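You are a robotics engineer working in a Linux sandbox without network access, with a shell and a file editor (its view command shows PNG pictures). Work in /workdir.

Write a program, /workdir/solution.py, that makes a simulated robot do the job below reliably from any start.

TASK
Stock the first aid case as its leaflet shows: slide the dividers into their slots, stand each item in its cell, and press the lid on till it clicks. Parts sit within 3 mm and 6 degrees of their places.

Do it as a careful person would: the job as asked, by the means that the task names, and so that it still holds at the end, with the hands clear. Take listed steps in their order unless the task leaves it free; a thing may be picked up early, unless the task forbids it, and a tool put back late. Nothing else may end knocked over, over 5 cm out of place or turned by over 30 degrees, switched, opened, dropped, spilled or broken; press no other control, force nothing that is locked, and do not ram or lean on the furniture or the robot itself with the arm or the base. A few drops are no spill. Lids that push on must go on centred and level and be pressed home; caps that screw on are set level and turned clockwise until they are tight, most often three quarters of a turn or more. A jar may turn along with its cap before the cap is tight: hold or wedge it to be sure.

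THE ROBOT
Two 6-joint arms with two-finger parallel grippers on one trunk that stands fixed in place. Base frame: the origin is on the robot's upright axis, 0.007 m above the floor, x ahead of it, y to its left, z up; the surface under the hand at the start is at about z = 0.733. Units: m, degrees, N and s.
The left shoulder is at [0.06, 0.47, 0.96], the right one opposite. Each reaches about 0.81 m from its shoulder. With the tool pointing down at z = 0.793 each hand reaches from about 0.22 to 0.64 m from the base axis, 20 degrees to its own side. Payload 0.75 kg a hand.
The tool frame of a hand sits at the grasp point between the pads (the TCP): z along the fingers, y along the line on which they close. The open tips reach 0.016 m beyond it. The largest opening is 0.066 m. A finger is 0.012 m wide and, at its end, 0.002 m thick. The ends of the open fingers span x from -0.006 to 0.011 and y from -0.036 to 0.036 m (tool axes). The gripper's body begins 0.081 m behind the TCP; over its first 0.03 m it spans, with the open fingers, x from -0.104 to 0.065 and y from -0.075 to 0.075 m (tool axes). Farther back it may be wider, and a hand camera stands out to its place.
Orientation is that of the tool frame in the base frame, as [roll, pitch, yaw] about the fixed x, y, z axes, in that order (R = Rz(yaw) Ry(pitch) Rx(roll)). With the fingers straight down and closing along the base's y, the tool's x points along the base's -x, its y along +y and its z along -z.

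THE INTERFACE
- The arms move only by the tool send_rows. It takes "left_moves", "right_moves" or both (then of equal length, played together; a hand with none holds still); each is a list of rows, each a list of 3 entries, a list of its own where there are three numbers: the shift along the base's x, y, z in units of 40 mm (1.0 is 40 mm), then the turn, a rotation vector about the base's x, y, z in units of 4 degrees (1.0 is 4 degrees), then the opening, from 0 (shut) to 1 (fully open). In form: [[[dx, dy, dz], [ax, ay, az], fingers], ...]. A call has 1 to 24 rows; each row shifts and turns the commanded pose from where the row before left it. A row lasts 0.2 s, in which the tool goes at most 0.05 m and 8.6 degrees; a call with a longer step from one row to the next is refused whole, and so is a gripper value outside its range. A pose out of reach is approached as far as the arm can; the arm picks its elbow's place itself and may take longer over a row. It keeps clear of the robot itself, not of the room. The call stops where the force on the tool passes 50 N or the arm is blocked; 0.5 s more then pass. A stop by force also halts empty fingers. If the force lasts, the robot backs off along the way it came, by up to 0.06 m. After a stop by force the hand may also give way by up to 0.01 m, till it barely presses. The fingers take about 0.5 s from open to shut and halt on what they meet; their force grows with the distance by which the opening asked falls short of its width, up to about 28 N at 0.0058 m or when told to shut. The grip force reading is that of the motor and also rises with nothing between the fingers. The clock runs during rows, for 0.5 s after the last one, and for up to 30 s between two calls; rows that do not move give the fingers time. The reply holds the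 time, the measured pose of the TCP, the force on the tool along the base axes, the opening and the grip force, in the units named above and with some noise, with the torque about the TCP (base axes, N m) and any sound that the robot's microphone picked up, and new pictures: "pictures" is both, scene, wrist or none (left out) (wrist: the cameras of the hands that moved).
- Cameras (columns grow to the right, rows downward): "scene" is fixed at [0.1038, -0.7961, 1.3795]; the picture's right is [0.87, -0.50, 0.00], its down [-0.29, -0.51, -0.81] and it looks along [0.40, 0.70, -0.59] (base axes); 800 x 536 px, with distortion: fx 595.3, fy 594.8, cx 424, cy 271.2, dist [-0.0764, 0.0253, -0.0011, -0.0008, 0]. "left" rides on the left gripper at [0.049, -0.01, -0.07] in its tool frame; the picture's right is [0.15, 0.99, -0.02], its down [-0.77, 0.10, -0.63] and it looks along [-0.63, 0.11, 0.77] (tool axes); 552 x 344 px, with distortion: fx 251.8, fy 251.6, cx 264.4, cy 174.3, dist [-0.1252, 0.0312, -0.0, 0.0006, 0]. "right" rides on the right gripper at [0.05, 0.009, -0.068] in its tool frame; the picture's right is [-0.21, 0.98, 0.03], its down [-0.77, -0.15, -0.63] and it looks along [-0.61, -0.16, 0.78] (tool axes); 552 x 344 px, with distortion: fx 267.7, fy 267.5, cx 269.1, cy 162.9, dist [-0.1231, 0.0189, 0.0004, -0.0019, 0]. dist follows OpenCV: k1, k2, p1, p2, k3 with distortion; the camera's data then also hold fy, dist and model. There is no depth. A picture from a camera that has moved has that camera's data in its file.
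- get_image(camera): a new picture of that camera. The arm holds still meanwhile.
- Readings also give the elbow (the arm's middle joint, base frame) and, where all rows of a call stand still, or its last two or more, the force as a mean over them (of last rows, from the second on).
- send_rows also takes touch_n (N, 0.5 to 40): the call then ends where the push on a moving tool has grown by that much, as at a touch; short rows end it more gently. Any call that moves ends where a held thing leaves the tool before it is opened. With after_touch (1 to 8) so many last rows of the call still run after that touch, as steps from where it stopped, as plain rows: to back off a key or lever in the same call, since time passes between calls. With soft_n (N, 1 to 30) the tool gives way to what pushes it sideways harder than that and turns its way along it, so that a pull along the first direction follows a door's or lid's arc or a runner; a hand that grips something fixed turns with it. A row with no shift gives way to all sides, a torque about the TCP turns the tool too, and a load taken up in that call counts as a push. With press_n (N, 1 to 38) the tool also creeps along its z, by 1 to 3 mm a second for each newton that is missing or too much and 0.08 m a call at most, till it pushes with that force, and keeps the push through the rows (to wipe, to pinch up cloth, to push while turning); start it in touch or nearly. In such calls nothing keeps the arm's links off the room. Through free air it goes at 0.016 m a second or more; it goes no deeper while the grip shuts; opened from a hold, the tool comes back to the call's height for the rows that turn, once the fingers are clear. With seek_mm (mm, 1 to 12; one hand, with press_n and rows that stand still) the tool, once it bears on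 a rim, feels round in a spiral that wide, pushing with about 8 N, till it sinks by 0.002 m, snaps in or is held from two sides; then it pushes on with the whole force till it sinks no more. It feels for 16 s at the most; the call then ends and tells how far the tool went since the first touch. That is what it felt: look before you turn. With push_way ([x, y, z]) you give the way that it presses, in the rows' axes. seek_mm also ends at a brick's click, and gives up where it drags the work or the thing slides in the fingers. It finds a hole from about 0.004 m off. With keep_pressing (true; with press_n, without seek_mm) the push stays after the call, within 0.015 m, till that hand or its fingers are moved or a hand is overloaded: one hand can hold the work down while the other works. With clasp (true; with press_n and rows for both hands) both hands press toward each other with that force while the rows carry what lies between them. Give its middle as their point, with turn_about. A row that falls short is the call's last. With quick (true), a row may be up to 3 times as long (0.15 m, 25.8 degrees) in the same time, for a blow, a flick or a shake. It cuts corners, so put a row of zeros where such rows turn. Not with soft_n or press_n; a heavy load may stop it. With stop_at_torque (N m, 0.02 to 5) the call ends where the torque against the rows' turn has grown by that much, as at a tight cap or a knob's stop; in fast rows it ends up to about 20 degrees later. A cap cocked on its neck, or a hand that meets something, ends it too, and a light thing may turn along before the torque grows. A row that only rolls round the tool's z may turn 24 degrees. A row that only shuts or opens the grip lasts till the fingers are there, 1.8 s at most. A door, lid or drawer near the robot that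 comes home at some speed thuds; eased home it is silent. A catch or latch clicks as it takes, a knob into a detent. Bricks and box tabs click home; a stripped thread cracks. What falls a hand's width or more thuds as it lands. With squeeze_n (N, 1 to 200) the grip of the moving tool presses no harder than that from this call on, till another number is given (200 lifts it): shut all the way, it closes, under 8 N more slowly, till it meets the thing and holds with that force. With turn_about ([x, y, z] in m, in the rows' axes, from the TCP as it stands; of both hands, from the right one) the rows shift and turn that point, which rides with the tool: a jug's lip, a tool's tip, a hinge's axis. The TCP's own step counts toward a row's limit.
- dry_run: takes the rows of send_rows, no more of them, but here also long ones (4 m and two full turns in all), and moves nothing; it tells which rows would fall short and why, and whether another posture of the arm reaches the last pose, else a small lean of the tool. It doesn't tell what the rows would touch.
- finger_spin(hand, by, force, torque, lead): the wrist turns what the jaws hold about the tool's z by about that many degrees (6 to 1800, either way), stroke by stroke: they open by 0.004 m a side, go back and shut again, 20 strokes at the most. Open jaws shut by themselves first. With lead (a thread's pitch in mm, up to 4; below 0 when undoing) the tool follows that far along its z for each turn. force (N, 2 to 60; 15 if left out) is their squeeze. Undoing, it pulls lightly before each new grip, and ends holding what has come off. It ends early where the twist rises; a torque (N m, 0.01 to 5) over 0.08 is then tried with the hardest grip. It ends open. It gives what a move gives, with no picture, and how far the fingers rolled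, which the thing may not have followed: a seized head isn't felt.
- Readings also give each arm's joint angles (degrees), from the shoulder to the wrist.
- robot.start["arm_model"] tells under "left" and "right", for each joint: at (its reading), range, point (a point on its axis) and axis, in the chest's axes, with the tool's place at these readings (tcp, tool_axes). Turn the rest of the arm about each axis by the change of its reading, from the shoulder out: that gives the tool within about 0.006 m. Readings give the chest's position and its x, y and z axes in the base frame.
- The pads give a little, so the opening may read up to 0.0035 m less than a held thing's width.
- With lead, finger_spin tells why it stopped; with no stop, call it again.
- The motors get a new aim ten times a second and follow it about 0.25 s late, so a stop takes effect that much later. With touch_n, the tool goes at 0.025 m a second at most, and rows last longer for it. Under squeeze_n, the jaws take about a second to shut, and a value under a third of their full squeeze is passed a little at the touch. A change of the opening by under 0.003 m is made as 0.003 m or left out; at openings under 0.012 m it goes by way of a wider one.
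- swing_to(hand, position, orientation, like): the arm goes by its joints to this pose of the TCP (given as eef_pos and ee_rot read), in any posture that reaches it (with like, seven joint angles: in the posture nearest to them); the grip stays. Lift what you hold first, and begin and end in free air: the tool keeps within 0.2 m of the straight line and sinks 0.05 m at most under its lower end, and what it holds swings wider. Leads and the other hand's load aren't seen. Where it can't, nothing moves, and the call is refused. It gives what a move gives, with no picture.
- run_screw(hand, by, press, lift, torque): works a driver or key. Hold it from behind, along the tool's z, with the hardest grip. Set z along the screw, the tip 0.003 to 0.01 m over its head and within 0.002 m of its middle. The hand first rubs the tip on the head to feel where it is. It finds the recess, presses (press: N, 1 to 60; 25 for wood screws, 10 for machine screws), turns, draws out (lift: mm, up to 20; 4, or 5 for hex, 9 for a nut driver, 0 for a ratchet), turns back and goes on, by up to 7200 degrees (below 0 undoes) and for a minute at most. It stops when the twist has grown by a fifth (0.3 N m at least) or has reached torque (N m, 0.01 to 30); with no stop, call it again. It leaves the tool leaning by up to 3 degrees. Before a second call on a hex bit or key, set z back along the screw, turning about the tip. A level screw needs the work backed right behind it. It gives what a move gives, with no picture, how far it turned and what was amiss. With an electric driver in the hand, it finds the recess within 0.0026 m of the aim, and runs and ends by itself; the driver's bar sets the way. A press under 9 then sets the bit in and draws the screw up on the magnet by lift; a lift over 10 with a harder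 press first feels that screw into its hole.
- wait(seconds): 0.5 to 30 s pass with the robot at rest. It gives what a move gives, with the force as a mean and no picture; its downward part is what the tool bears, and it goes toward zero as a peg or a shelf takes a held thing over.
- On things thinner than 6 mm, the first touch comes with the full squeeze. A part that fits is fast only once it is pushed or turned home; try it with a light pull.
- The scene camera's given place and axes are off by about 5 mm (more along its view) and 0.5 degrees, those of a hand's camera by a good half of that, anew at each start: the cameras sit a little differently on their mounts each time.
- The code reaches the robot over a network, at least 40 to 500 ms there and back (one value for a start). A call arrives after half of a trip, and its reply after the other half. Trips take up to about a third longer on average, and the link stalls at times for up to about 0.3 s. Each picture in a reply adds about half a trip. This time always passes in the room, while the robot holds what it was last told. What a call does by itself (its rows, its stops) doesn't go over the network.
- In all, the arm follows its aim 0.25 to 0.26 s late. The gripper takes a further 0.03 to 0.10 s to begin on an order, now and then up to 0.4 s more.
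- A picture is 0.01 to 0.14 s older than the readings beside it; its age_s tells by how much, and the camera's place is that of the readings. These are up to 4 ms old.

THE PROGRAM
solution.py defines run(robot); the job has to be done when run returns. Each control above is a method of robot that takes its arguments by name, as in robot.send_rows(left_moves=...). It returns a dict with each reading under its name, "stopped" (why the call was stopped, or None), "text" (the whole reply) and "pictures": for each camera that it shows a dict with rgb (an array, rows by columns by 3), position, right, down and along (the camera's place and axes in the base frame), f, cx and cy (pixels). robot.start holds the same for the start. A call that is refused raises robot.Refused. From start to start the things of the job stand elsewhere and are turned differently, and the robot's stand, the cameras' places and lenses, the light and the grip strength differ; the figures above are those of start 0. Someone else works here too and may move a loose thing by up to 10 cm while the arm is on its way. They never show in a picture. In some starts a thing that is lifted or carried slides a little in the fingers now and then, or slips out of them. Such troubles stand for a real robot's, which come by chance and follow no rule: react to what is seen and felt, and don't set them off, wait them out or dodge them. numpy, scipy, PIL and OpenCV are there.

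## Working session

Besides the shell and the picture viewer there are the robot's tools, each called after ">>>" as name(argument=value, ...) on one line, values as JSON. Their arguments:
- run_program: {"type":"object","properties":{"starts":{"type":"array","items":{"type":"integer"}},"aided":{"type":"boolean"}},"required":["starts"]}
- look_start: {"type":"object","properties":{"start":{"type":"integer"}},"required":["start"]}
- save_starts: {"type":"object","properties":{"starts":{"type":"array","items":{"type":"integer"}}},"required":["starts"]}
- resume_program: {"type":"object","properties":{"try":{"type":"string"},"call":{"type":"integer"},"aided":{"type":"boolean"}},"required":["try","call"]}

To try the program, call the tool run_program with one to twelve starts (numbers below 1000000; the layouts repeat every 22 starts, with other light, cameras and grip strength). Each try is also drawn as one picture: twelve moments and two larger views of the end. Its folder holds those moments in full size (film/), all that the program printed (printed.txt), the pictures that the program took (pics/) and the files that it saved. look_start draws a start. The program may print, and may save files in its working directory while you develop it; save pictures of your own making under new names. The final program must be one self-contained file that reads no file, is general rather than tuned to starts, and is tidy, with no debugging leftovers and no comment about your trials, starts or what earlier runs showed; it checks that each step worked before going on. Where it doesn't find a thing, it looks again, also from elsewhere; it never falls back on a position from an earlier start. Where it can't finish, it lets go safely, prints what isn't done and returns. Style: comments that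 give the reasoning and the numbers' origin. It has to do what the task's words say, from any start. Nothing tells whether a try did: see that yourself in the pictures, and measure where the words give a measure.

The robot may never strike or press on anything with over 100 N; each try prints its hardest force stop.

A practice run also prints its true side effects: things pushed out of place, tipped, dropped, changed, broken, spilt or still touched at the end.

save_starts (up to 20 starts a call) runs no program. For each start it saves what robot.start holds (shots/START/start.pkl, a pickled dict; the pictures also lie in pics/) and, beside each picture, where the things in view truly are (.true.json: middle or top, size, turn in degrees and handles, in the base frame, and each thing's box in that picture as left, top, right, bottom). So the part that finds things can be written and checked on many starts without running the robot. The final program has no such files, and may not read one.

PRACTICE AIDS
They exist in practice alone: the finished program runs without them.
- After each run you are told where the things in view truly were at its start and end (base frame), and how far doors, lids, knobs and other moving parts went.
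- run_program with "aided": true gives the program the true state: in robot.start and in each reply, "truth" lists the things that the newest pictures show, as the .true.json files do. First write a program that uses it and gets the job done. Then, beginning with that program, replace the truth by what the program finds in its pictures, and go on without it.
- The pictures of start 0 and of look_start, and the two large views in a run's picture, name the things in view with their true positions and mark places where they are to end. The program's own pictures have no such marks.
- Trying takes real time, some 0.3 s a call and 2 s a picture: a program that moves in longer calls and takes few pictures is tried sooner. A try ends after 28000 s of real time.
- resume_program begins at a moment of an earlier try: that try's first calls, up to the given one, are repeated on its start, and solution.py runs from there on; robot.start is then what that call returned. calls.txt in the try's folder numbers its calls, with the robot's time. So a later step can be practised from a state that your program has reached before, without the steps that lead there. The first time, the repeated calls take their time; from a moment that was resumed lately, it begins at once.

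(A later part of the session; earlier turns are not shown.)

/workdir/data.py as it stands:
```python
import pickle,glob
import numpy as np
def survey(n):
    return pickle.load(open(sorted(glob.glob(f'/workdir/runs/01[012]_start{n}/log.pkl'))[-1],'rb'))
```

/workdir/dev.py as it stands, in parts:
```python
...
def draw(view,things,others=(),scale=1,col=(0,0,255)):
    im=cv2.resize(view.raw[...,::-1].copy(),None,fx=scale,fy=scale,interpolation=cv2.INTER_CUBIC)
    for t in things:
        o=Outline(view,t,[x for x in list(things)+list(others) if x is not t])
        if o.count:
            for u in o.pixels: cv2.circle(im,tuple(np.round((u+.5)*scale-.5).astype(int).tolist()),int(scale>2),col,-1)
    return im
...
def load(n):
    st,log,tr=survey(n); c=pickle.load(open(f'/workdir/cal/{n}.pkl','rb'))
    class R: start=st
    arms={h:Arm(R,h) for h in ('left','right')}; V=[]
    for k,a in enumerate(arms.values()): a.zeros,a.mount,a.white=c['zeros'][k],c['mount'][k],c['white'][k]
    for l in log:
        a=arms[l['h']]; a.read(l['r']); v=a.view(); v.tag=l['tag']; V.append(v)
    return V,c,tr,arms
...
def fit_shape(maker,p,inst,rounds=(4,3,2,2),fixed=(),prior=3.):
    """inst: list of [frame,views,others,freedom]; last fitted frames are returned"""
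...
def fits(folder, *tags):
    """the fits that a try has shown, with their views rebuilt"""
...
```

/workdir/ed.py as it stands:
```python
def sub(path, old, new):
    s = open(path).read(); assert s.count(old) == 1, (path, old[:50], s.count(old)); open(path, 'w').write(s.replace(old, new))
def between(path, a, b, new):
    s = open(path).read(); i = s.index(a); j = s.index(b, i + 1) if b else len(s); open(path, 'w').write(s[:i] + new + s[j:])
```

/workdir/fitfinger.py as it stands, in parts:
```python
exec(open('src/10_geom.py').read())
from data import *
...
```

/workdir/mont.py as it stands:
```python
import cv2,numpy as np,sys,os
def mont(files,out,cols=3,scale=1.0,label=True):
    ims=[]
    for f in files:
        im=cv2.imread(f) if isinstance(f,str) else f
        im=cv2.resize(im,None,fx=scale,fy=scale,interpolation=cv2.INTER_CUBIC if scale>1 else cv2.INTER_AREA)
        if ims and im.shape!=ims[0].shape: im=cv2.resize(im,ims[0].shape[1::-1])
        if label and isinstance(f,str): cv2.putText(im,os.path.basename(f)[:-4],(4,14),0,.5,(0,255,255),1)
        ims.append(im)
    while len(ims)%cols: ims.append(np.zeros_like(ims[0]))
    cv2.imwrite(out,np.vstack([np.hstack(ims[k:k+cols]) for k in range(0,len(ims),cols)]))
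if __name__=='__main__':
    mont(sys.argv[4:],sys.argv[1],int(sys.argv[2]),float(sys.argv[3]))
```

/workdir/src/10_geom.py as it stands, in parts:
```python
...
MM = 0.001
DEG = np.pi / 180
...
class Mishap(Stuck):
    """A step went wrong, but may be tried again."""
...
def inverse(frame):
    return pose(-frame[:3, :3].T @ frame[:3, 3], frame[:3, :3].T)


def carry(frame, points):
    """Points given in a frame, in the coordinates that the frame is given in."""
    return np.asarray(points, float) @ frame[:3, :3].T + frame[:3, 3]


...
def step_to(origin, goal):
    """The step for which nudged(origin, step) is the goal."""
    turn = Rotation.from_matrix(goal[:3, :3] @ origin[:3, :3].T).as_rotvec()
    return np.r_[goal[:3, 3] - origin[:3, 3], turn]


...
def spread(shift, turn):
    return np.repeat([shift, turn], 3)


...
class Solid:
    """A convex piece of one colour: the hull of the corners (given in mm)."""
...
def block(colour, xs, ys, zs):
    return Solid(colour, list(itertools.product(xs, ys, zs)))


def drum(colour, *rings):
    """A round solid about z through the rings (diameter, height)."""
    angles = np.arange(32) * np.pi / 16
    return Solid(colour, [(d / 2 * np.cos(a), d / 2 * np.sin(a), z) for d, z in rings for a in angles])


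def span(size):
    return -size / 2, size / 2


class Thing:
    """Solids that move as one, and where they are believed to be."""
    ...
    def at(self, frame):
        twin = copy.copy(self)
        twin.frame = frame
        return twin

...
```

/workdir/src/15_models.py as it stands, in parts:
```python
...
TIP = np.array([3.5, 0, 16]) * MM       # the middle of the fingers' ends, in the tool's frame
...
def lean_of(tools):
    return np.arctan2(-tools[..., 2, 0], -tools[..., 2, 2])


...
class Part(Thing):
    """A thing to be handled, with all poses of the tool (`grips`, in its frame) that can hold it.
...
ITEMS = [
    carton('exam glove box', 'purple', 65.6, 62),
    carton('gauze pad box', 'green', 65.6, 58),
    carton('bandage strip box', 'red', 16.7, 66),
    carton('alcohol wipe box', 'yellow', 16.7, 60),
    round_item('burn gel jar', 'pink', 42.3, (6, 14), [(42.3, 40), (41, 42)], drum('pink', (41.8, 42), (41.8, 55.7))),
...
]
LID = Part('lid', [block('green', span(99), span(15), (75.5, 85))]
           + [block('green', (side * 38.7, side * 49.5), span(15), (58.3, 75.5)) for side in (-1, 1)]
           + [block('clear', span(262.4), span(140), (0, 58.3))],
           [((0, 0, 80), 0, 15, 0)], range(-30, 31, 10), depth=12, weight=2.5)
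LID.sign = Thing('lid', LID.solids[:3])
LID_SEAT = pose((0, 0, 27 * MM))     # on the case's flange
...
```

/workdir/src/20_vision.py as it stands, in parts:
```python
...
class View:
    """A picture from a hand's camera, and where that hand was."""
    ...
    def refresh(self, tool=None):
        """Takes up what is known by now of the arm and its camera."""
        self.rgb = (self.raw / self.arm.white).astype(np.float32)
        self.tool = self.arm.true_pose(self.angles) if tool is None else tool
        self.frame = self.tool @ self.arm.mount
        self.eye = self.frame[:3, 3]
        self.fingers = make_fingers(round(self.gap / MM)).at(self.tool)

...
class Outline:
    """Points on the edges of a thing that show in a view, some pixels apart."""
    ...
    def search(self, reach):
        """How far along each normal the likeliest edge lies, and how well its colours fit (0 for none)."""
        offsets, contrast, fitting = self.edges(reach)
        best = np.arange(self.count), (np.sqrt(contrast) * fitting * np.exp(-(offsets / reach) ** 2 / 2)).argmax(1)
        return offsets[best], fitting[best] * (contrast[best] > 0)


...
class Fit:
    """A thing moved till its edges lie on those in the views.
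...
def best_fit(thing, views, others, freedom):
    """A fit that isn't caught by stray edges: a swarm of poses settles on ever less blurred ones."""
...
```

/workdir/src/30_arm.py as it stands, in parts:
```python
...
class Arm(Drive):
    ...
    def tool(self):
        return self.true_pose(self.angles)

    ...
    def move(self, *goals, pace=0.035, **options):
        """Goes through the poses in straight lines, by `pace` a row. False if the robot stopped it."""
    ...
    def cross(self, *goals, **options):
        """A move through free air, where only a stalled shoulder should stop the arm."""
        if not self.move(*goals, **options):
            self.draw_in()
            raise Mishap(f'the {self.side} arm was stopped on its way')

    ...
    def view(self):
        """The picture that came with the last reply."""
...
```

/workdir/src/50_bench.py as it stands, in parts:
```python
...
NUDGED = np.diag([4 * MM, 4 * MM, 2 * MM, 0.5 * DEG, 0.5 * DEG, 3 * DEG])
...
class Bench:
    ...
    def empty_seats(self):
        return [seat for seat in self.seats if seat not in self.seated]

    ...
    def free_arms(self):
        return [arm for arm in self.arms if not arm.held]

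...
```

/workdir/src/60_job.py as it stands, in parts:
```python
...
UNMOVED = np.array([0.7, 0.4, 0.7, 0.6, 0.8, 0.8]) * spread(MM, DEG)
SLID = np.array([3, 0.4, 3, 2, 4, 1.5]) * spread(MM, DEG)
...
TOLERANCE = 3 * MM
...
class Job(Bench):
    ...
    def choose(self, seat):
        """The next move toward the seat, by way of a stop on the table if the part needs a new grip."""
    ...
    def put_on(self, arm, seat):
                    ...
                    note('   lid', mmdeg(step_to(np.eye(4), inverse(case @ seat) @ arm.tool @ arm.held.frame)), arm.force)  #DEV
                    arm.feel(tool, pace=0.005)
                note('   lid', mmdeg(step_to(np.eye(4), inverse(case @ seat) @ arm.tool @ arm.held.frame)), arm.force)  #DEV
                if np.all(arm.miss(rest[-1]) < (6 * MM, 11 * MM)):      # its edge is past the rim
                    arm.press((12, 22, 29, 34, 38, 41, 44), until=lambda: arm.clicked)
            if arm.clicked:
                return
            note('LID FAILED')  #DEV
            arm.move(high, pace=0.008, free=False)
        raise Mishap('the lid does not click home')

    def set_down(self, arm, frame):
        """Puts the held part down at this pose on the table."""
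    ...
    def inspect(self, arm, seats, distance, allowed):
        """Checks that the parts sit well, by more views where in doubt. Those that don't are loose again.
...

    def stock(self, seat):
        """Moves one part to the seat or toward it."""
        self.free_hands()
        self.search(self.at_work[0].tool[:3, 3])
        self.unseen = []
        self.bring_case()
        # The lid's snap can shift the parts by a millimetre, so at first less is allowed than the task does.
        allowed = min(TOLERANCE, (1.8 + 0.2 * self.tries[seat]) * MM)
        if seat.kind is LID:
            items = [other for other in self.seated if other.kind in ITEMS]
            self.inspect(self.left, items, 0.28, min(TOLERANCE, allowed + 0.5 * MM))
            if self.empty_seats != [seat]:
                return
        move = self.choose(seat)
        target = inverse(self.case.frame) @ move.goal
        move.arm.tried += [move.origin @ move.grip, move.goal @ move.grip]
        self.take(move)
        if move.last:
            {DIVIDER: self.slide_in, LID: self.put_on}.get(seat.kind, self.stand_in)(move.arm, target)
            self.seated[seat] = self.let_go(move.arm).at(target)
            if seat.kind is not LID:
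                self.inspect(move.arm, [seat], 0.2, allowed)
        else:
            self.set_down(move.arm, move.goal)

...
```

View /workdir/v/m1.png

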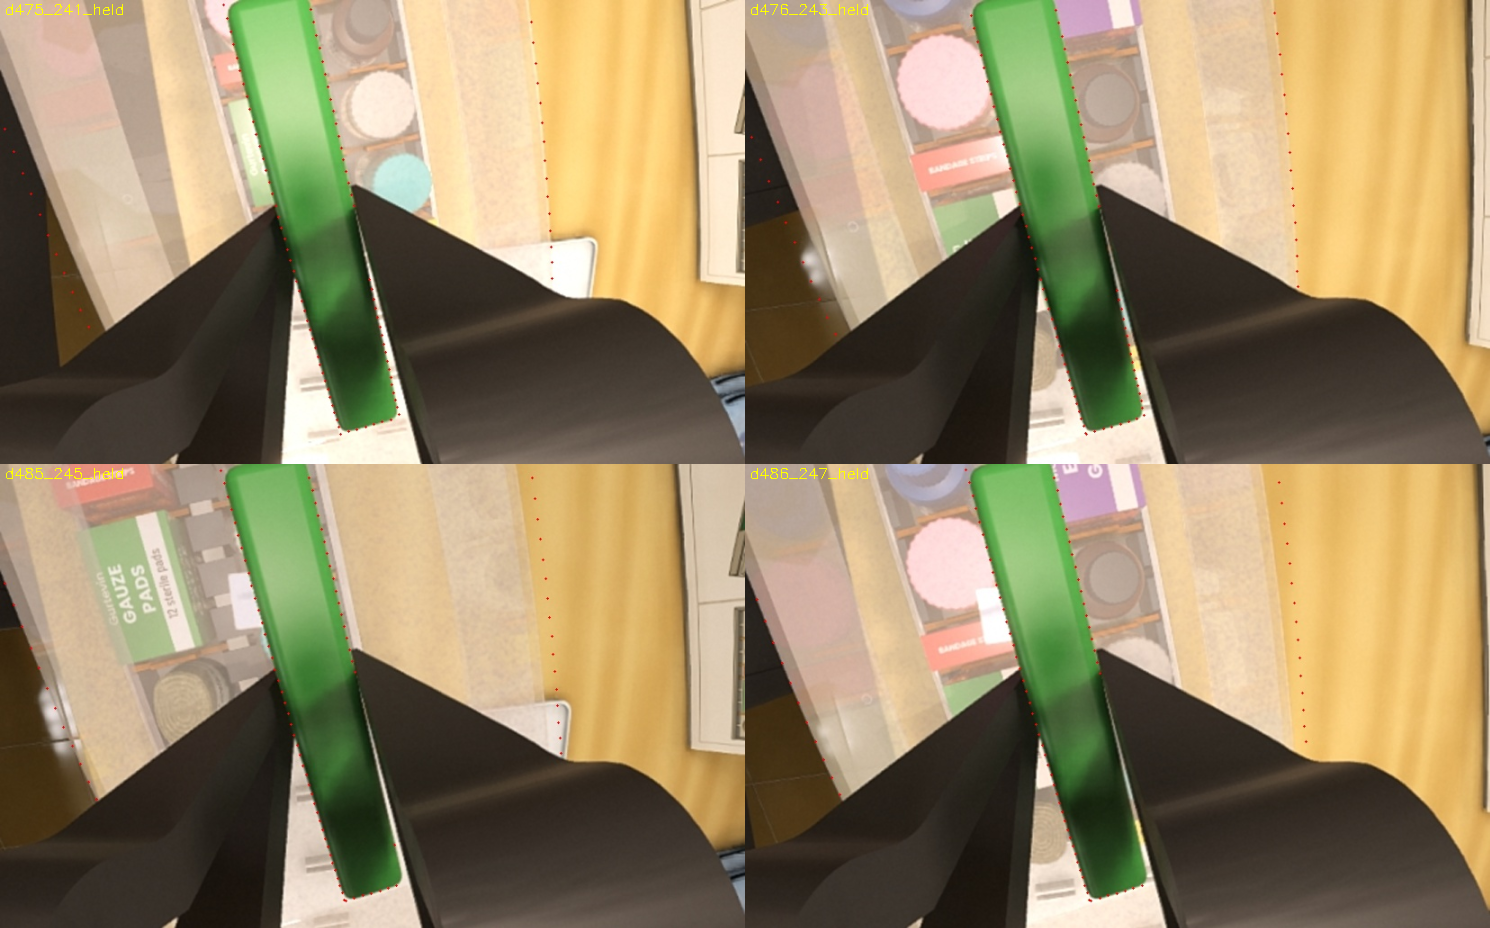

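```bash
cd /workdir && grep -h -A14 "take lid" runs/04[56]_*/log.txt > /dev/null; for f in runs/04[56]_* runs/033_*; do awk '/take lid/{p=1} p&&/in hand/{print; exit}' $f/log.txt | tr -s ' ' | cut -d'[' -f2 | tr '\n' ' '; done; echo; cat > t_lid.py <<'EOF'
from dev import *
import os
def samples():
    if os.path.exists('/workdir/lidviews.pkl'): return pickle.load(open('/workdir/lidviews.pkl', 'rb'))
    out = []
    for d in sorted(glob.glob('/workdir/runs/03[34]_*') + glob.glob('/workdir/runs/04[5-9]_*')):
        if not os.path.exists(d + '/fits.pkl'): continue
        for f in pickle.load(open(d + '/fits.pkl', 'rb')):
            if f['name'] == 'lid' and f['support'] > .42: out.append({**f, 'truth': None, 'folder': d.split('/')[-1]})
    pickle.dump(out, open('/workdir/lidviews.pkl', 'wb')); return out
def views(f):
    import types; vs = []
    for d in f['views']:
        v = View.__new__(View); v.raw = cv2.imdecode(d['png'], 1); v.arm = types.SimpleNamespace(side=d['side'], white=d['white'], mount=d['mount'])
        v.gap, v.focal, v.centre, v.distortion = d['gap'], d['focal'], d['centre'], d['distortion']; v.refresh(d['tool']); vs.append(v)
    return vs
if __name__ == '__main__':
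    S = samples(); print(collections.Counter(f['tag'] for f in S)); ims = []
    for name in ('046_start148', '045_start111', '046_start132'):
        B = [f for f in S if f['folder'] == name and f['tag'] == 'before'][:1] + [f for f in S if f['folder'] == name and f['tag'] == 'lid'][:1]
        ims += [draw(views(f)[-1], [LID.at(f['frame'])], (), 1.4) for f in B]
    mont(ims, '/workdir/v/m2.png', 2)
EOF
python3 t_lid.py 2>&1 | tail -3
```

```text
 0.5 -0.8 0.4 -0.5 -0.3 -0.1]  2. -0.3 -0.6 -0.4 0.1 0.3]  2.5 2.9 -1.2 1.7 -1.5 0.2] -0. -2.2 -6.3 -1.8 -0.1 -0.6] -2.2 -1.5 1.1 -1.3 -0.5 0.1] -1.4 3.2 -0. 2.2 0.4 0.4]  0.3 -0.5 -0.2 0.2 -0.3 0.4]  0.7 0.9 -0.1 1.2 -0.7 -0.2]  0.1 -2.3 -3. -2.1 -0.7 -0.1] -0.3 1.6 0.3 0.9 0.1 0.1]  0.5 -0. 0.1 -0. -0.4 -0. ] -2.2 -1.9 3.2 -1.5 0.1 0.3]  0.3 0.1 -0.1 0.2 0.1 -0. ]  0.8 -0.3 -0.5 -0.1 -0. -0.2] -0.3 -1.1 0.3 -0.9 -0.3 -0.2]  0.4 -0.1 1.6 0.1 -0.3 0. ] -1.5 -1.5 1.8 -1.4 0.5 -0.4]  0.2 0.3 -0.6 0. -0.1 0.2]  0.2 -0.5 0.3 -0.4 -0.3 -0.1] -0.1 0.1 -0.2 0.1 0.3 -0. ] 
Counter({'held': 112, 'before': 62, 'lid': 32})
```

View /workdir/v/m2.png

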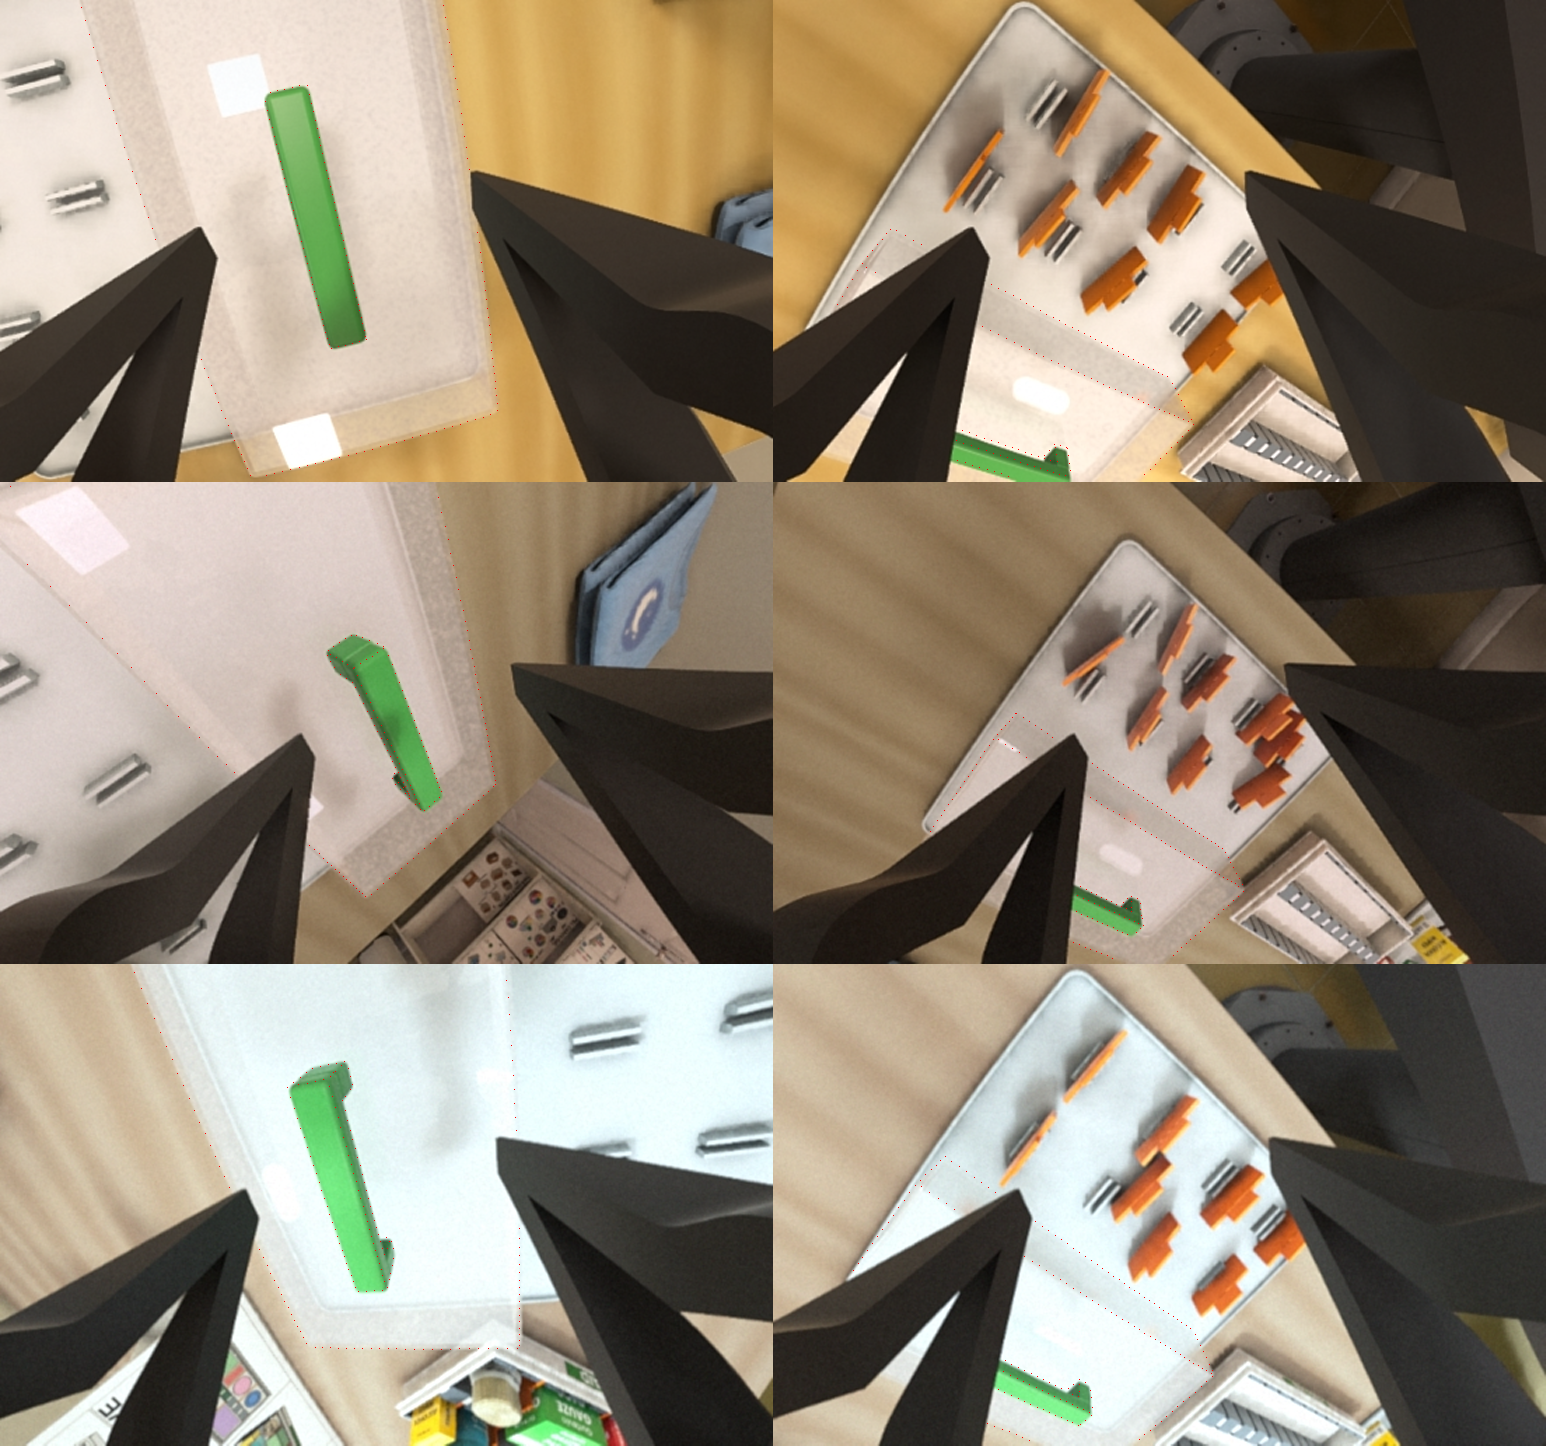

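```bash
cd /workdir && cat > t_lid2.py <<'EOF'
from t_lid import *
def bevelled(colour, xs, ys, zs, bevel):
    corners = np.array(list(itertools.product(xs, ys, zs)), float)
    inward = np.sign(corners.mean(0) - corners) * bevel
    return Solid(colour, np.concatenate([corners + inward * (1 - axis) for axis in np.eye(3)]))
def maker(L, W, top, under, leg, bevel, BL, BW, BH):
    return Thing('lid', [bevelled('green', span(L), span(W), (under, top), bevel)] + [bevelled('green', (s * leg, s * L / 2), span(W), (BH - bevel, under + 3), bevel) for s in (-1, 1)] + [block('clear', span(BL), span(BW), (0, BH))])
if __name__ == '__main__':
    S = [f for f in samples() if f['folder'][:3] != '034' or f['folder'][-2:] not in ('87', '82', '86')]
    p = dict(L=99.5, W=15.5, top=85, under=75.2, leg=38.5, bevel=1.2, BL=262.4, BW=140, BH=58.3)
    inst = [[f['frame'], views(f), (), NUDGED] for f in S if f['tag'] != 'held' and f['support'] > .55]
    print('old support %.2f' % np.mean([f['support'] for f in S if f['tag'] != 'held' and f['support'] > .55]))
    p, cur = fit_shape(maker, p, inst, (3, 2, 2, 2), fixed=('BW',))
    print('new %.2f' % np.mean([Fit(maker(**p).at(c), i[1], (), NUDGED, (3, 2)).support for c, i in zip(cur, inst)]))
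    inst += [[f['frame'], views(f), (), np.diag(spread(2 * MM, 1 * DEG))] for f in S if f['tag'] == 'held' and f['support'] > .7]
    p, cur = fit_shape(maker, p, inst, (4, 3, 2, 2), fixed=('BW',))
EOF
time python3 t_lid2.py 2>&1 | tail -5
```

```text
old support 0.72
72 support 0.51 {'L': 99.63, 'W': 15.53, 'top': 86.58, 'under': 75.33, 'leg': 39.01, 'bevel': 1.65, 'BL': 262.78, 'BW': 140, 'BH': 58.48} [0.08 0.03 0.17 0.17 0.08 0.06 0.13 0.16]
new 0.80
108 support 0.53 {'L': 99.62, 'W': 15.49, 'top': 86.52, 'under': 75.2, 'leg': 39.04, 'bevel': 1.67, 'BL': 262.79, 'BW': 140, 'BH': 58.35} [0.07 0.02 0.15 0.16 0.07 0.04 0.13 0.14]
real	0m9.177s
user	0m8.908s
sys	0m0.429s
```

```bash
cd /workdir && cat > t_lid3.py <<'EOF'
from t_lid2 import *
NEW = maker(L=99.6, W=15.5, top=86.5, under=75.2, leg=39, bevel=1.67, BL=262.7, BW=140, BH=58.4)
S = samples(); np.set_printoptions(precision=1)
for folder in sorted({f['folder'] for f in S}):
    H = [f for f in S if f['folder'] == folder and f['tag'] == 'held']
    if not H: continue
    f = H[0]; view = views(f)[0]; axes = view.tool[:3, :3]; o = ''
    for model in (LID, NEW):
        guess = model.at(f['guess']); freedom = linalg.block_diag(axes, axes); freedom[:3, 3:] = np.cross(axes.T, guess.place - carry(view.tool, TIP)).T
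        fit = max([Fit(guess, [view], (), freedom * UNMOVED, (4, 3, 2)), best_fit(guess, [view], (), freedom * SLID)], key=lambda f: f.merit)
        o += ' | s%.2f %s' % (fit.support, ' '.join('%.1f' % x for x in step_to(np.eye(4), inverse(guess.frame) @ fit.thing.frame) / spread(MM, DEG)))
    rel = inverse(f['guess']) @ view.tool
    print(folder[:3], folder[9:], 'L%.0f S%.0f' % (lean_of(rel) / DEG, np.arcsin(rel[2, 1]) / DEG), o)
EOF
time python3 t_lid3.py 2>&1 | tail -30
```

```text
033 73 L-25 S-0  | s0.75 0.8 -0.3 -0.5 -0.1 -0.0 -0.2 | s0.85 0.8 -0.3 -0.5 -0.3 -0.1 -0.1
033 74 L30 S0  | s0.60 -0.3 -1.1 0.3 -0.9 -0.3 -0.2 | s0.75 0.4 -0.8 -0.2 -0.6 -0.4 -0.2
033 75 L-20 S-10  | s0.65 0.4 -0.1 1.6 0.1 -0.3 0.0 | s0.75 0.3 0.1 1.3 0.3 -0.2 -0.0
033 77 L25 S0  | s0.70 -1.5 -1.5 1.8 -1.4 0.5 -0.4 | s0.74 0.3 -0.4 0.2 -0.2 -0.2 -0.1
033 78 L-45 S0  | s0.79 0.2 0.3 -0.6 0.0 -0.1 0.2 | s0.85 0.4 -0.8 -2.3 -0.6 0.2 0.1
033 79 L-50 S0  | s0.74 0.2 -0.5 0.3 -0.4 -0.3 -0.1 | s0.89 -0.2 -0.7 -0.2 -0.6 -0.0 -0.2
033 80 L-40 S0  | s0.83 -0.1 0.1 -0.2 0.1 0.3 -0.0 | s0.90 -0.2 0.1 -0.5 0.0 0.3 -0.0
034 81 L15 S20  | s0.78 -1.0 0.7 1.0 0.3 0.1 -0.5 | s0.82 -0.5 1.4 -0.2 0.7 -0.4 -0.5
034 82 L15 S-10  | s0.72 -2.3 0.2 3.0 0.0 0.2 -0.2 | s0.78 -4.0 0.3 2.8 0.1 -0.2 -0.0
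034 83 L25 S0  | s0.62 -0.4 -2.3 1.0 -1.9 -0.2 -0.0 | s0.76 1.3 -1.0 -1.0 -0.4 -0.8 0.2
034 85 L0 S-20  | s0.76 0.5 -0.3 0.9 -0.0 0.1 0.0 | s0.82 -2.5 1.0 1.9 0.2 -0.1 0.1
034 86 L-25 S10  | s0.72 0.3 -1.2 3.2 -1.2 0.3 0.4 | s0.89 -0.7 1.3 -0.1 0.6 0.2 0.3
034 87 L-35 S10  | s0.84 -0.8 1.7 -0.5 0.7 0.4 0.3 | s0.84 0.0 0.2 -2.6 -0.3 0.4 0.3
045 100 L-40 S0  | s0.76 0.5 -0.8 0.4 -0.5 -0.3 -0.1 | s0.87 0.3 -1.0 0.0 -0.7 -0.2 -0.2
045 111 L10 S30  | s0.71 2.0 -0.3 -0.6 -0.4 0.1 0.3 | s0.80 0.5 -0.3 -0.7 -0.3 -0.3 0.1
045 90 L5 S30  | s0.57 2.5 2.9 -1.2 1.7 -1.5 0.2 | s0.67 1.7 4.5 -2.6 2.7 -0.7 0.4
045 91 L20 S-0  | s0.75 -0.0 -2.2 -6.3 -1.8 -0.1 -0.6 | s0.88 2.9 -0.5 -8.7 -0.4 -0.6 -0.6
045 92 L35 S0  | s0.64 -2.2 -1.5 1.1 -1.3 -0.5 0.1 | s0.71 -4.0 0.3 0.5 0.3 -0.1 -0.4
045 93 L-30 S10  | s0.75 -1.4 3.2 -0.0 2.2 0.4 0.4 | s0.90 -1.2 3.1 -0.1 2.0 0.5 0.4
046 132 L-0 S-10  | s0.75 0.3 -0.5 -0.2 0.2 -0.3 0.4 | s0.84 0.5 -0.5 -0.3 0.1 -0.3 0.3
046 138 L-15 S-10  | s0.73 0.7 0.9 -0.1 1.2 -0.7 -0.2 | s0.82 -0.4 -2.0 0.2 -1.2 0.2 -0.8
046 142 L25 S0  | s0.71 0.1 -2.3 -3.0 -2.1 -0.7 -0.1 | s0.72 0.3 -0.8 -4.6 -0.6 -0.1 -0.3
046 144 L-45 S-0  | s0.78 -0.3 1.6 0.3 0.9 0.1 0.1 | s0.87 0.4 -0.6 -2.6 -0.5 0.1 0.1
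046 145 L-50 S-0  | s0.76 0.5 -0.0 0.1 -0.0 -0.4 -0.0 | s0.92 -0.5 -0.3 -0.7 -0.3 0.2 -0.2
046 148 L-20 S10  | s0.82 -2.2 -1.9 3.2 -1.5 0.1 0.3 | s0.86 0.8 0.6 -0.1 0.2 -0.1 0.3
046 153 L-45 S-0  | s0.71 0.3 0.1 -0.1 0.2 0.1 -0.0 | s0.87 0.1 0.1 -0.2 0.0 0.0 0.0
real	0m2.725s
user	0m2.804s
sys	0m0.089s
```

```bash
cd /workdir && cat > t_lid4.py <<'EOF'
from t_lid2 import *
NEW = maker(L=99.6, W=15.5, top=86.5, under=75.2, leg=39, bevel=1.67, BL=262.7, BW=140, BH=58.4)
S = samples(); ims = []
for folder in sys.argv[1:]:
    f = [f for f in S if f['folder'] == folder and f['tag'] == 'held'][0]; view = views(f)[0]; axes = view.tool[:3, :3]
    guess = NEW.at(f['guess']); freedom = linalg.block_diag(axes, axes); freedom[:3, 3:] = np.cross(axes.T, guess.place - carry(view.tool, TIP)).T
    fits_ = [Fit(guess, [view], (), freedom * UNMOVED, (4, 3, 2)), best_fit(guess, [view], (), freedom * SLID), best_fit(guess, [view], (), freedom * UNMOVED)]
    for x in fits_: print(folder, 's%.2f m%.2f' % (x.support, x.merit), (step_to(np.eye(4), inverse(guess.frame) @ x.thing.frame) / spread(MM, DEG)).round(1))
    im = cv2.resize(view.raw[..., ::-1].copy(), None, fx=1.35, fy=1.35)
    for x, col in zip(fits_[1:], ((0, 0, 255), (255, 0, 0))):
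        for u in Outline(view, x.thing, ()).pixels: cv2.circle(im, tuple(np.round((u + .5) * 1.35 - .5).astype(int).tolist()), 1, col, -1)
    ims.append(im)
mont(ims, '/workdir/v/m2.png', 2)
EOF
python3 t_lid4.py 045_start92 034_start85 046_start144 046_start138 2>&1 | tail -12
```

```text
045_start92 s0.60 m0.34 [ 0.5 -0.4  0.1 -0.  -0.2 -0. ]
045_start92 s0.71 m0.44 [-4.   0.3  0.5  0.3 -0.1 -0.4]
045_start92 s0.63 m0.35 [-0.1 -0.2  0.1  0.1 -0.3 -0.1]
034_start85 s0.78 m0.50 [-1.2  0.5  1.6  0.   0.1 -0. ]
034_start85 s0.82 m0.57 [-2.5  1.   1.9  0.2 -0.1  0.1]
034_start85 s0.78 m0.50 [-1.2  0.5  1.6  0.   0.1 -0. ]
046_start144 s0.79 m0.62 [-0.4  0.8 -1.2  0.4  0.4  0.1]
046_start144 s0.87 m0.72 [ 0.4 -0.6 -2.6 -0.5  0.1  0.1]
046_start144 s0.86 m0.66 [ 0.6 -0.6 -2.4 -0.5 -0.1  0.1]
046_start138 s0.81 m0.59 [-0.4 -2.   0.2 -1.1  0.2 -0.8]
046_start138 s0.82 m0.62 [-0.4 -2.   0.2 -1.2  0.2 -0.8]
046_start138 s0.81 m0.59 [-0.4 -2.   0.2 -1.1  0.2 -0.8]
```

View /workdir/v/m2.png

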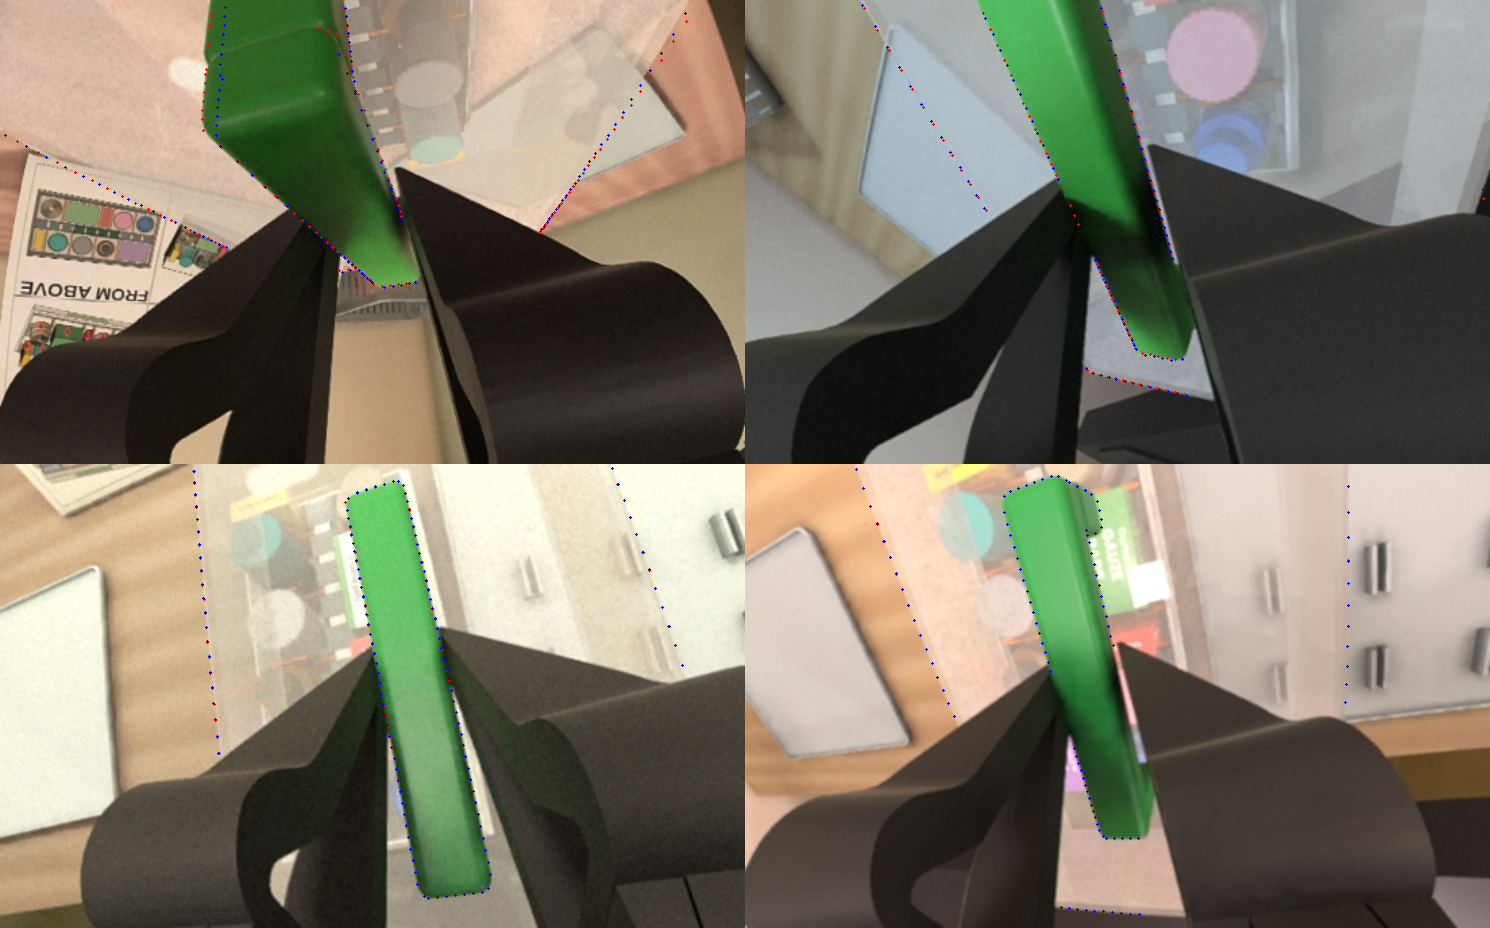

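```bash
cd /workdir && python3 - <<'EOF'
from ed import sub, between
sub('src/10_geom.py', '''def drum(colour, *rings):''', '''def bevelled(colour, xs, ys, zs, bevel):
    corners = np.array(list(itertools.product(xs, ys, zs)))
    inward = np.sign(corners.mean(0) - corners) * bevel
    return Solid(colour, np.concatenate([corners + inward * (1 - axis) for axis in np.eye(3)]))


def drum(colour, *rings):''')
between('src/15_models.py', "LID = Part('lid'", "LID.sign", '''LID = Part('lid', [bevelled('green', span(99.6), span(15.5), (75.2, 86.5), 1.7)]
           + [bevelled('green', (side * 39, side * 49.8), span(15.5), (56.7, 78.2), 1.7) for side in (-1, 1)]
           + [block('clear', span(262.7), span(140), (0, 58.4))],
           [((0, 0, 80), 0, 15.5, 0)], range(-30, 31, 10), depth=12, weight=2.5)
''')
sub('src/60_job.py', '''            arm.move(high, pace=0.008, free=False)
        raise Mishap('the lid does not click home')
''', '''            arm.move(high, pace=0.008, free=False)
            self.check_items()
        raise Mishap('the lid does not click home')
''')
between('src/60_job.py', '''        # The lid's snap can shift''', '''        move = self.choose(seat)
        target''', '''        if seat.kind is LID:
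            self.check_items()
''')
sub('src/60_job.py', '''            if seat.kind is not LID:
                self.inspect(move.arm, [seat], 0.2, allowed)
''', '''            # The lid's snap can shift a part by a millimetre, so at first less is allowed than the task does.
            if seat.kind is not LID:
                self.inspect(move.arm, [seat], 0.2, min(TOLERANCE, (1.8 + 0.2 * self.tries[seat]) * MM))
''')
sub('src/60_job.py', '''    def stock(self, seat):''', '''    def check_items(self):
        """Makes sure that none has been pushed aside since it was put in."""
        items = [seat for seat in self.seats if seat.kind in ITEMS]
        most_tries = max(self.tries[seat] for seat in items)
        self.inspect(self.free_arms[0], items, 0.28, min(TOLERANCE, (2.2 + 0.2 * most_tries) * MM))
        if not all(seat in self.seated for seat in items):
            raise Mishap(f'the {self.empty_seats[0].name} has shifted in its cell')

    def stock(self, seat):''')
EOF
./build.sh dev; ./lg.sh 045_start91 20 30 200 | grep -E "fit (div|lid|tray)|missing|SEARCH" | cut -c1-100; ls runs/045_start91 | grep all | head
```

```text
2196 solution.py
 22 fit divider (347.0 -428.6 739.1 y83.9 t0.0) s0.87 c0.89 n132
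 22 fit lid (489.0 -338.3 738.3 y80.4 t0.0) s0.76 c1.00 n710
 22 fit divider (322.4 -260.0 741.0 y83.9 t0.0) s0.77 c0.89 n148
 22 fit divider (354.4 -321.9 741.0 y82.1 t0.0) s0.75 c0.71 n127
 22 fit divider (360.2 -295.2 740.6 y85.5 t0.0) s0.75 c0.69 n177
 22 fit divider (383.2 -240.1 742.0 y62.7 t0.0) s0.72 c0.65 n182
 22 fit divider (343.1 -270.4 736.9 y50.6 t0.0) s0.32 c0.77 n61
 22 fit divider (339.5 -201.9 736.9 y44.5 t0.0) s0.42 c0.59 n118
 22 fit divider (744.3 -151.6 736.7 y132.3 t0.0) s0.52 c0.09 n109
 22 fit divider (727.2 -178.6 743.6 y149.8 t0.0) s0.50 c0.07 n154
 22 fit divider (688.3 -210.3 748.3 y114.3 t0.0) s0.57 c0.07 n173
 22 fit divider (717.6 -196.2 745.7 y130.0 t0.0) s0.49 c0.06 n149
 22 fit divider (683.1 -162.5 744.4 y128.7 t0.0) s0.41 c0.03 n142
 22 fit tray (411.5 -325.3 736.1 y-99.3 t0.0) s0.81 c0.95 n179
 22 fit tray (411.0 -325.1 735.3 y-99.3 t0.0) s0.84 c0.95 n179
 24 fit tray (495.0 281.6 739.2 y-99.5 t0.0) s0.54 c0.76 n253
 27 fit tray (495.6 285.1 738.7 y-99.5 t0.0) s0.62 c0.98 n666
 27 fit tray (494.9 285.7 735.3 y-99.6 t0.0) s0.79 c0.99 n618
 27 missing ['divider', 'divider', 'divider']
 27 SEARCH ['divider', 'divider', 'divider'] [365. 259.1 936.5]
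 30 fit tray (492.6 287.3 736.1 y-99.5 t0.0) s0.73 c0.99 n394
 30 fit divider (234.6 346.5 741.2 y80.5 t0.0) s0.19 c0.53 n128
 30 fit divider (255.4 345.9 739.2 y77.0 t0.0) s0.26 c0.43 n209
 30 fit divider (499.3 116.2 739.1 y84.4 t0.0) s0.53 c0.07 n233
 30 fit divider (270.7 209.2 740.0 y170.5 t0.0) s0.15 c0.15 n274
 30 fit divider (473.0 166.7 726.7 y83.9 t0.0) s0.55 c0.00 n50
 30 fit divider (229.8 349.7 767.9 y-105.7 t113.2) s0.35 c0.53 n110
 30 fit divider (242.4 348.5 765.8 y-107.5 t114.0) s0.30 c0.52 n176
 30 fit divider (239.5 326.9 776.9 y83.0 t6.5) s0.32 c0.55 n201
 30 fit divider (264.3 341.9 771.2 y-101.4 t94.0) s0.34 c0.48 n240
 30 fit divider (242.5 344.6 773.1 y-103.6 t93.0) s0.33 c0.50 n198
 30 fit divider (289.6 305.4 753.6 y171.5 t84.2) s0.30 c0.48 n298
 30 fit divider (299.8 323.7 734.5 y168.0 t91.7) s0.34 c0.38 n293
 30 fit divider (296.5 303.9 733.3 y167.0 t88.7) s0.33 c0.40 n295
 30 fit divider (235.0 344.3 734.3 y79.7 t11.8) s0.22 c0.59 n137
 30 fit divider (267.1 346.3 760.9 y-103.4 t101.2) s0.30 c0.46 n243
 30 fit divider (241.4 360.7 738.7 y-102.2 t90.4) s0.22 c0.53 n162
 30 fit divider (252.6 345.1 738.4 y76.5 t3.5) s0.28 c0.46 n199
 30 fit divider (241.1 333.6 759.3 y76.9 t9.8) s0.20 c0.58 n188
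 30 fit divider (289.1 297.8 762.7 y170.6 t9.2) s0.36 c0.32 n326
 30 fit divider (257.3 357.5 740.6 y-107.6 t101.8) s0.23 c0.48 n216
 30 fit divider (293.9 288.4 735.0 y170.5 t100.3) s0.37 c0.33 n295
 30 fit divider (307.7 370.0 733.3 y170.1 t83.0) s0.36 c0.27 n214
 30 fit divider (287.0 289.1 754.6 y169.4 t94.7) s0.26 c0.42 n296
 30 fit divider (283.5 291.4 779.0 y167.9 t90.6) s0.19 c0.49 n311
 30 fit divider (285.9 282.4 753.7 y170.3 t87.1) s0.26 c0.38 n300
 30 fit divider (273.5 208.0 773.8 y170.2 t92.5) s0.29 c0.29 n177
 30 fit divider (310.9 353.6 774.3 y174.5 t81.6) s0.28 c0.26 n280
 30 fit divider (300.1 288.2 771.4 y171.7 t76.7) s0.22 c0.32 n340
 30 fit divider (477.3 200.5 776.0 y82.0 t6.5) s0.42 c0.15 n269
 30 fit divider (496.3 117.6 742.5 y85.0 t11.8) s0.56 c0.10 n240
 30 fit divider (281.0 209.9 743.8 y170.2 t10.1) s0.33 c0.00 n239
 30 fit divider (469.5 163.2 732.7 y81.3 t7.4) s0.73 c0.00 n44
 30 SEARCH ['divider', 'divider', 'divider'] [ 411.5 -325.3 735.3]
calls.txt
d022_018_all.jpg
d022_019_all.jpg
d022_020_all.jpg
d022_021_all.jpg
d027_027_all.jpg
d027_028_all.jpg
d027_029_all.jpg
d027_030_all.jpg
d030_037_all.jpg
```

```bash
cd /workdir && grep -HE "^ *[0-9]+ +fit (divider|exam|gauze|bandage|alcohol|burn|cotton|elastic|cold|eye|iodine)" runs/02[4-9]*/log.txt runs/03*/log.txt runs/04*/log.txt | python3 -c "
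import sys,re
seen=set()
for l in sys.stdin:
    m=re.search(r'runs/(\S+)/log.txt: *(\d+) +fit (\S+).*\((\S+) (\S+) (\S+) y\S+ t(\S+)\) s(\S+) c(\S+) n(\d+)',l)
    t,s,c=map(float,m.group(7,8,9))
    if int(m[2])>29 and s>.42 and s*c>.24 and (t>30 or s<.6): print(m[1],m[2],m[3],m[4],m[5],m[6],'t',t,s,c,m[10])
" | awk '{k=$1$3; n[k]++; if(n[k]<=3) print}' | head -50; python3 mont.py v/m1.png 2 0.8 runs/045_start91/d022_01[89]_all.jpg runs/045_start91/d022_02[01]_all.jpg
```

```text
025_start12 193 divider 398.2 -210.7 755.0 t 91.9 0.86 0.93 254
025_start12 285 divider 397.7 -269.8 753.0 t 91.0 0.87 0.97 252
033_start76 394 bandage 369.1 223.5 739.2 t 0.0 0.48 0.56 172
033_start76 398 eye 377.8 288.3 736.3 t 0.0 0.43 0.74 458
033_start76 402 bandage 366.5 188.7 735.2 t 0.0 0.45 0.59 401
033_start76 402 eye 396.3 316.1 756.6 t 93.7 0.75 0.96 458
033_start76 464 bandage 391.5 214.0 752.8 t 99.6 0.72 0.87 632
034_start76 144 divider 290.0 -309.7 737.5 t 0.0 0.51 0.57 29
034_start82 543 exam 233.0 -31.8 742.8 t 0.0 0.48 0.69 345
034_start82 543 exam 229.5 -12.7 734.5 t 0.0 0.45 0.62 285
034_start82 543 exam 243.8 -8.8 734.0 t 0.0 0.43 0.64 287
034_start89 396 elastic 491.7 -70.7 768.4 t 76.0 0.45 0.58 372
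034_start89 402 elastic 405.8 -108.0 787.6 t 26.5 0.49 0.58 162
034_start89 408 elastic 469.8 -67.5 772.0 t 78.0 0.43 0.65 311
046_start150 292 elastic 374.8 -75.2 809.8 t 78.8 0.54 0.82 145
046_start150 296 elastic 358.7 -75.2 753.8 t 0.0 0.48 0.59 282
046_start150 296 elastic 368.9 -72.7 755.4 t 2.9 0.51 0.61 352
```

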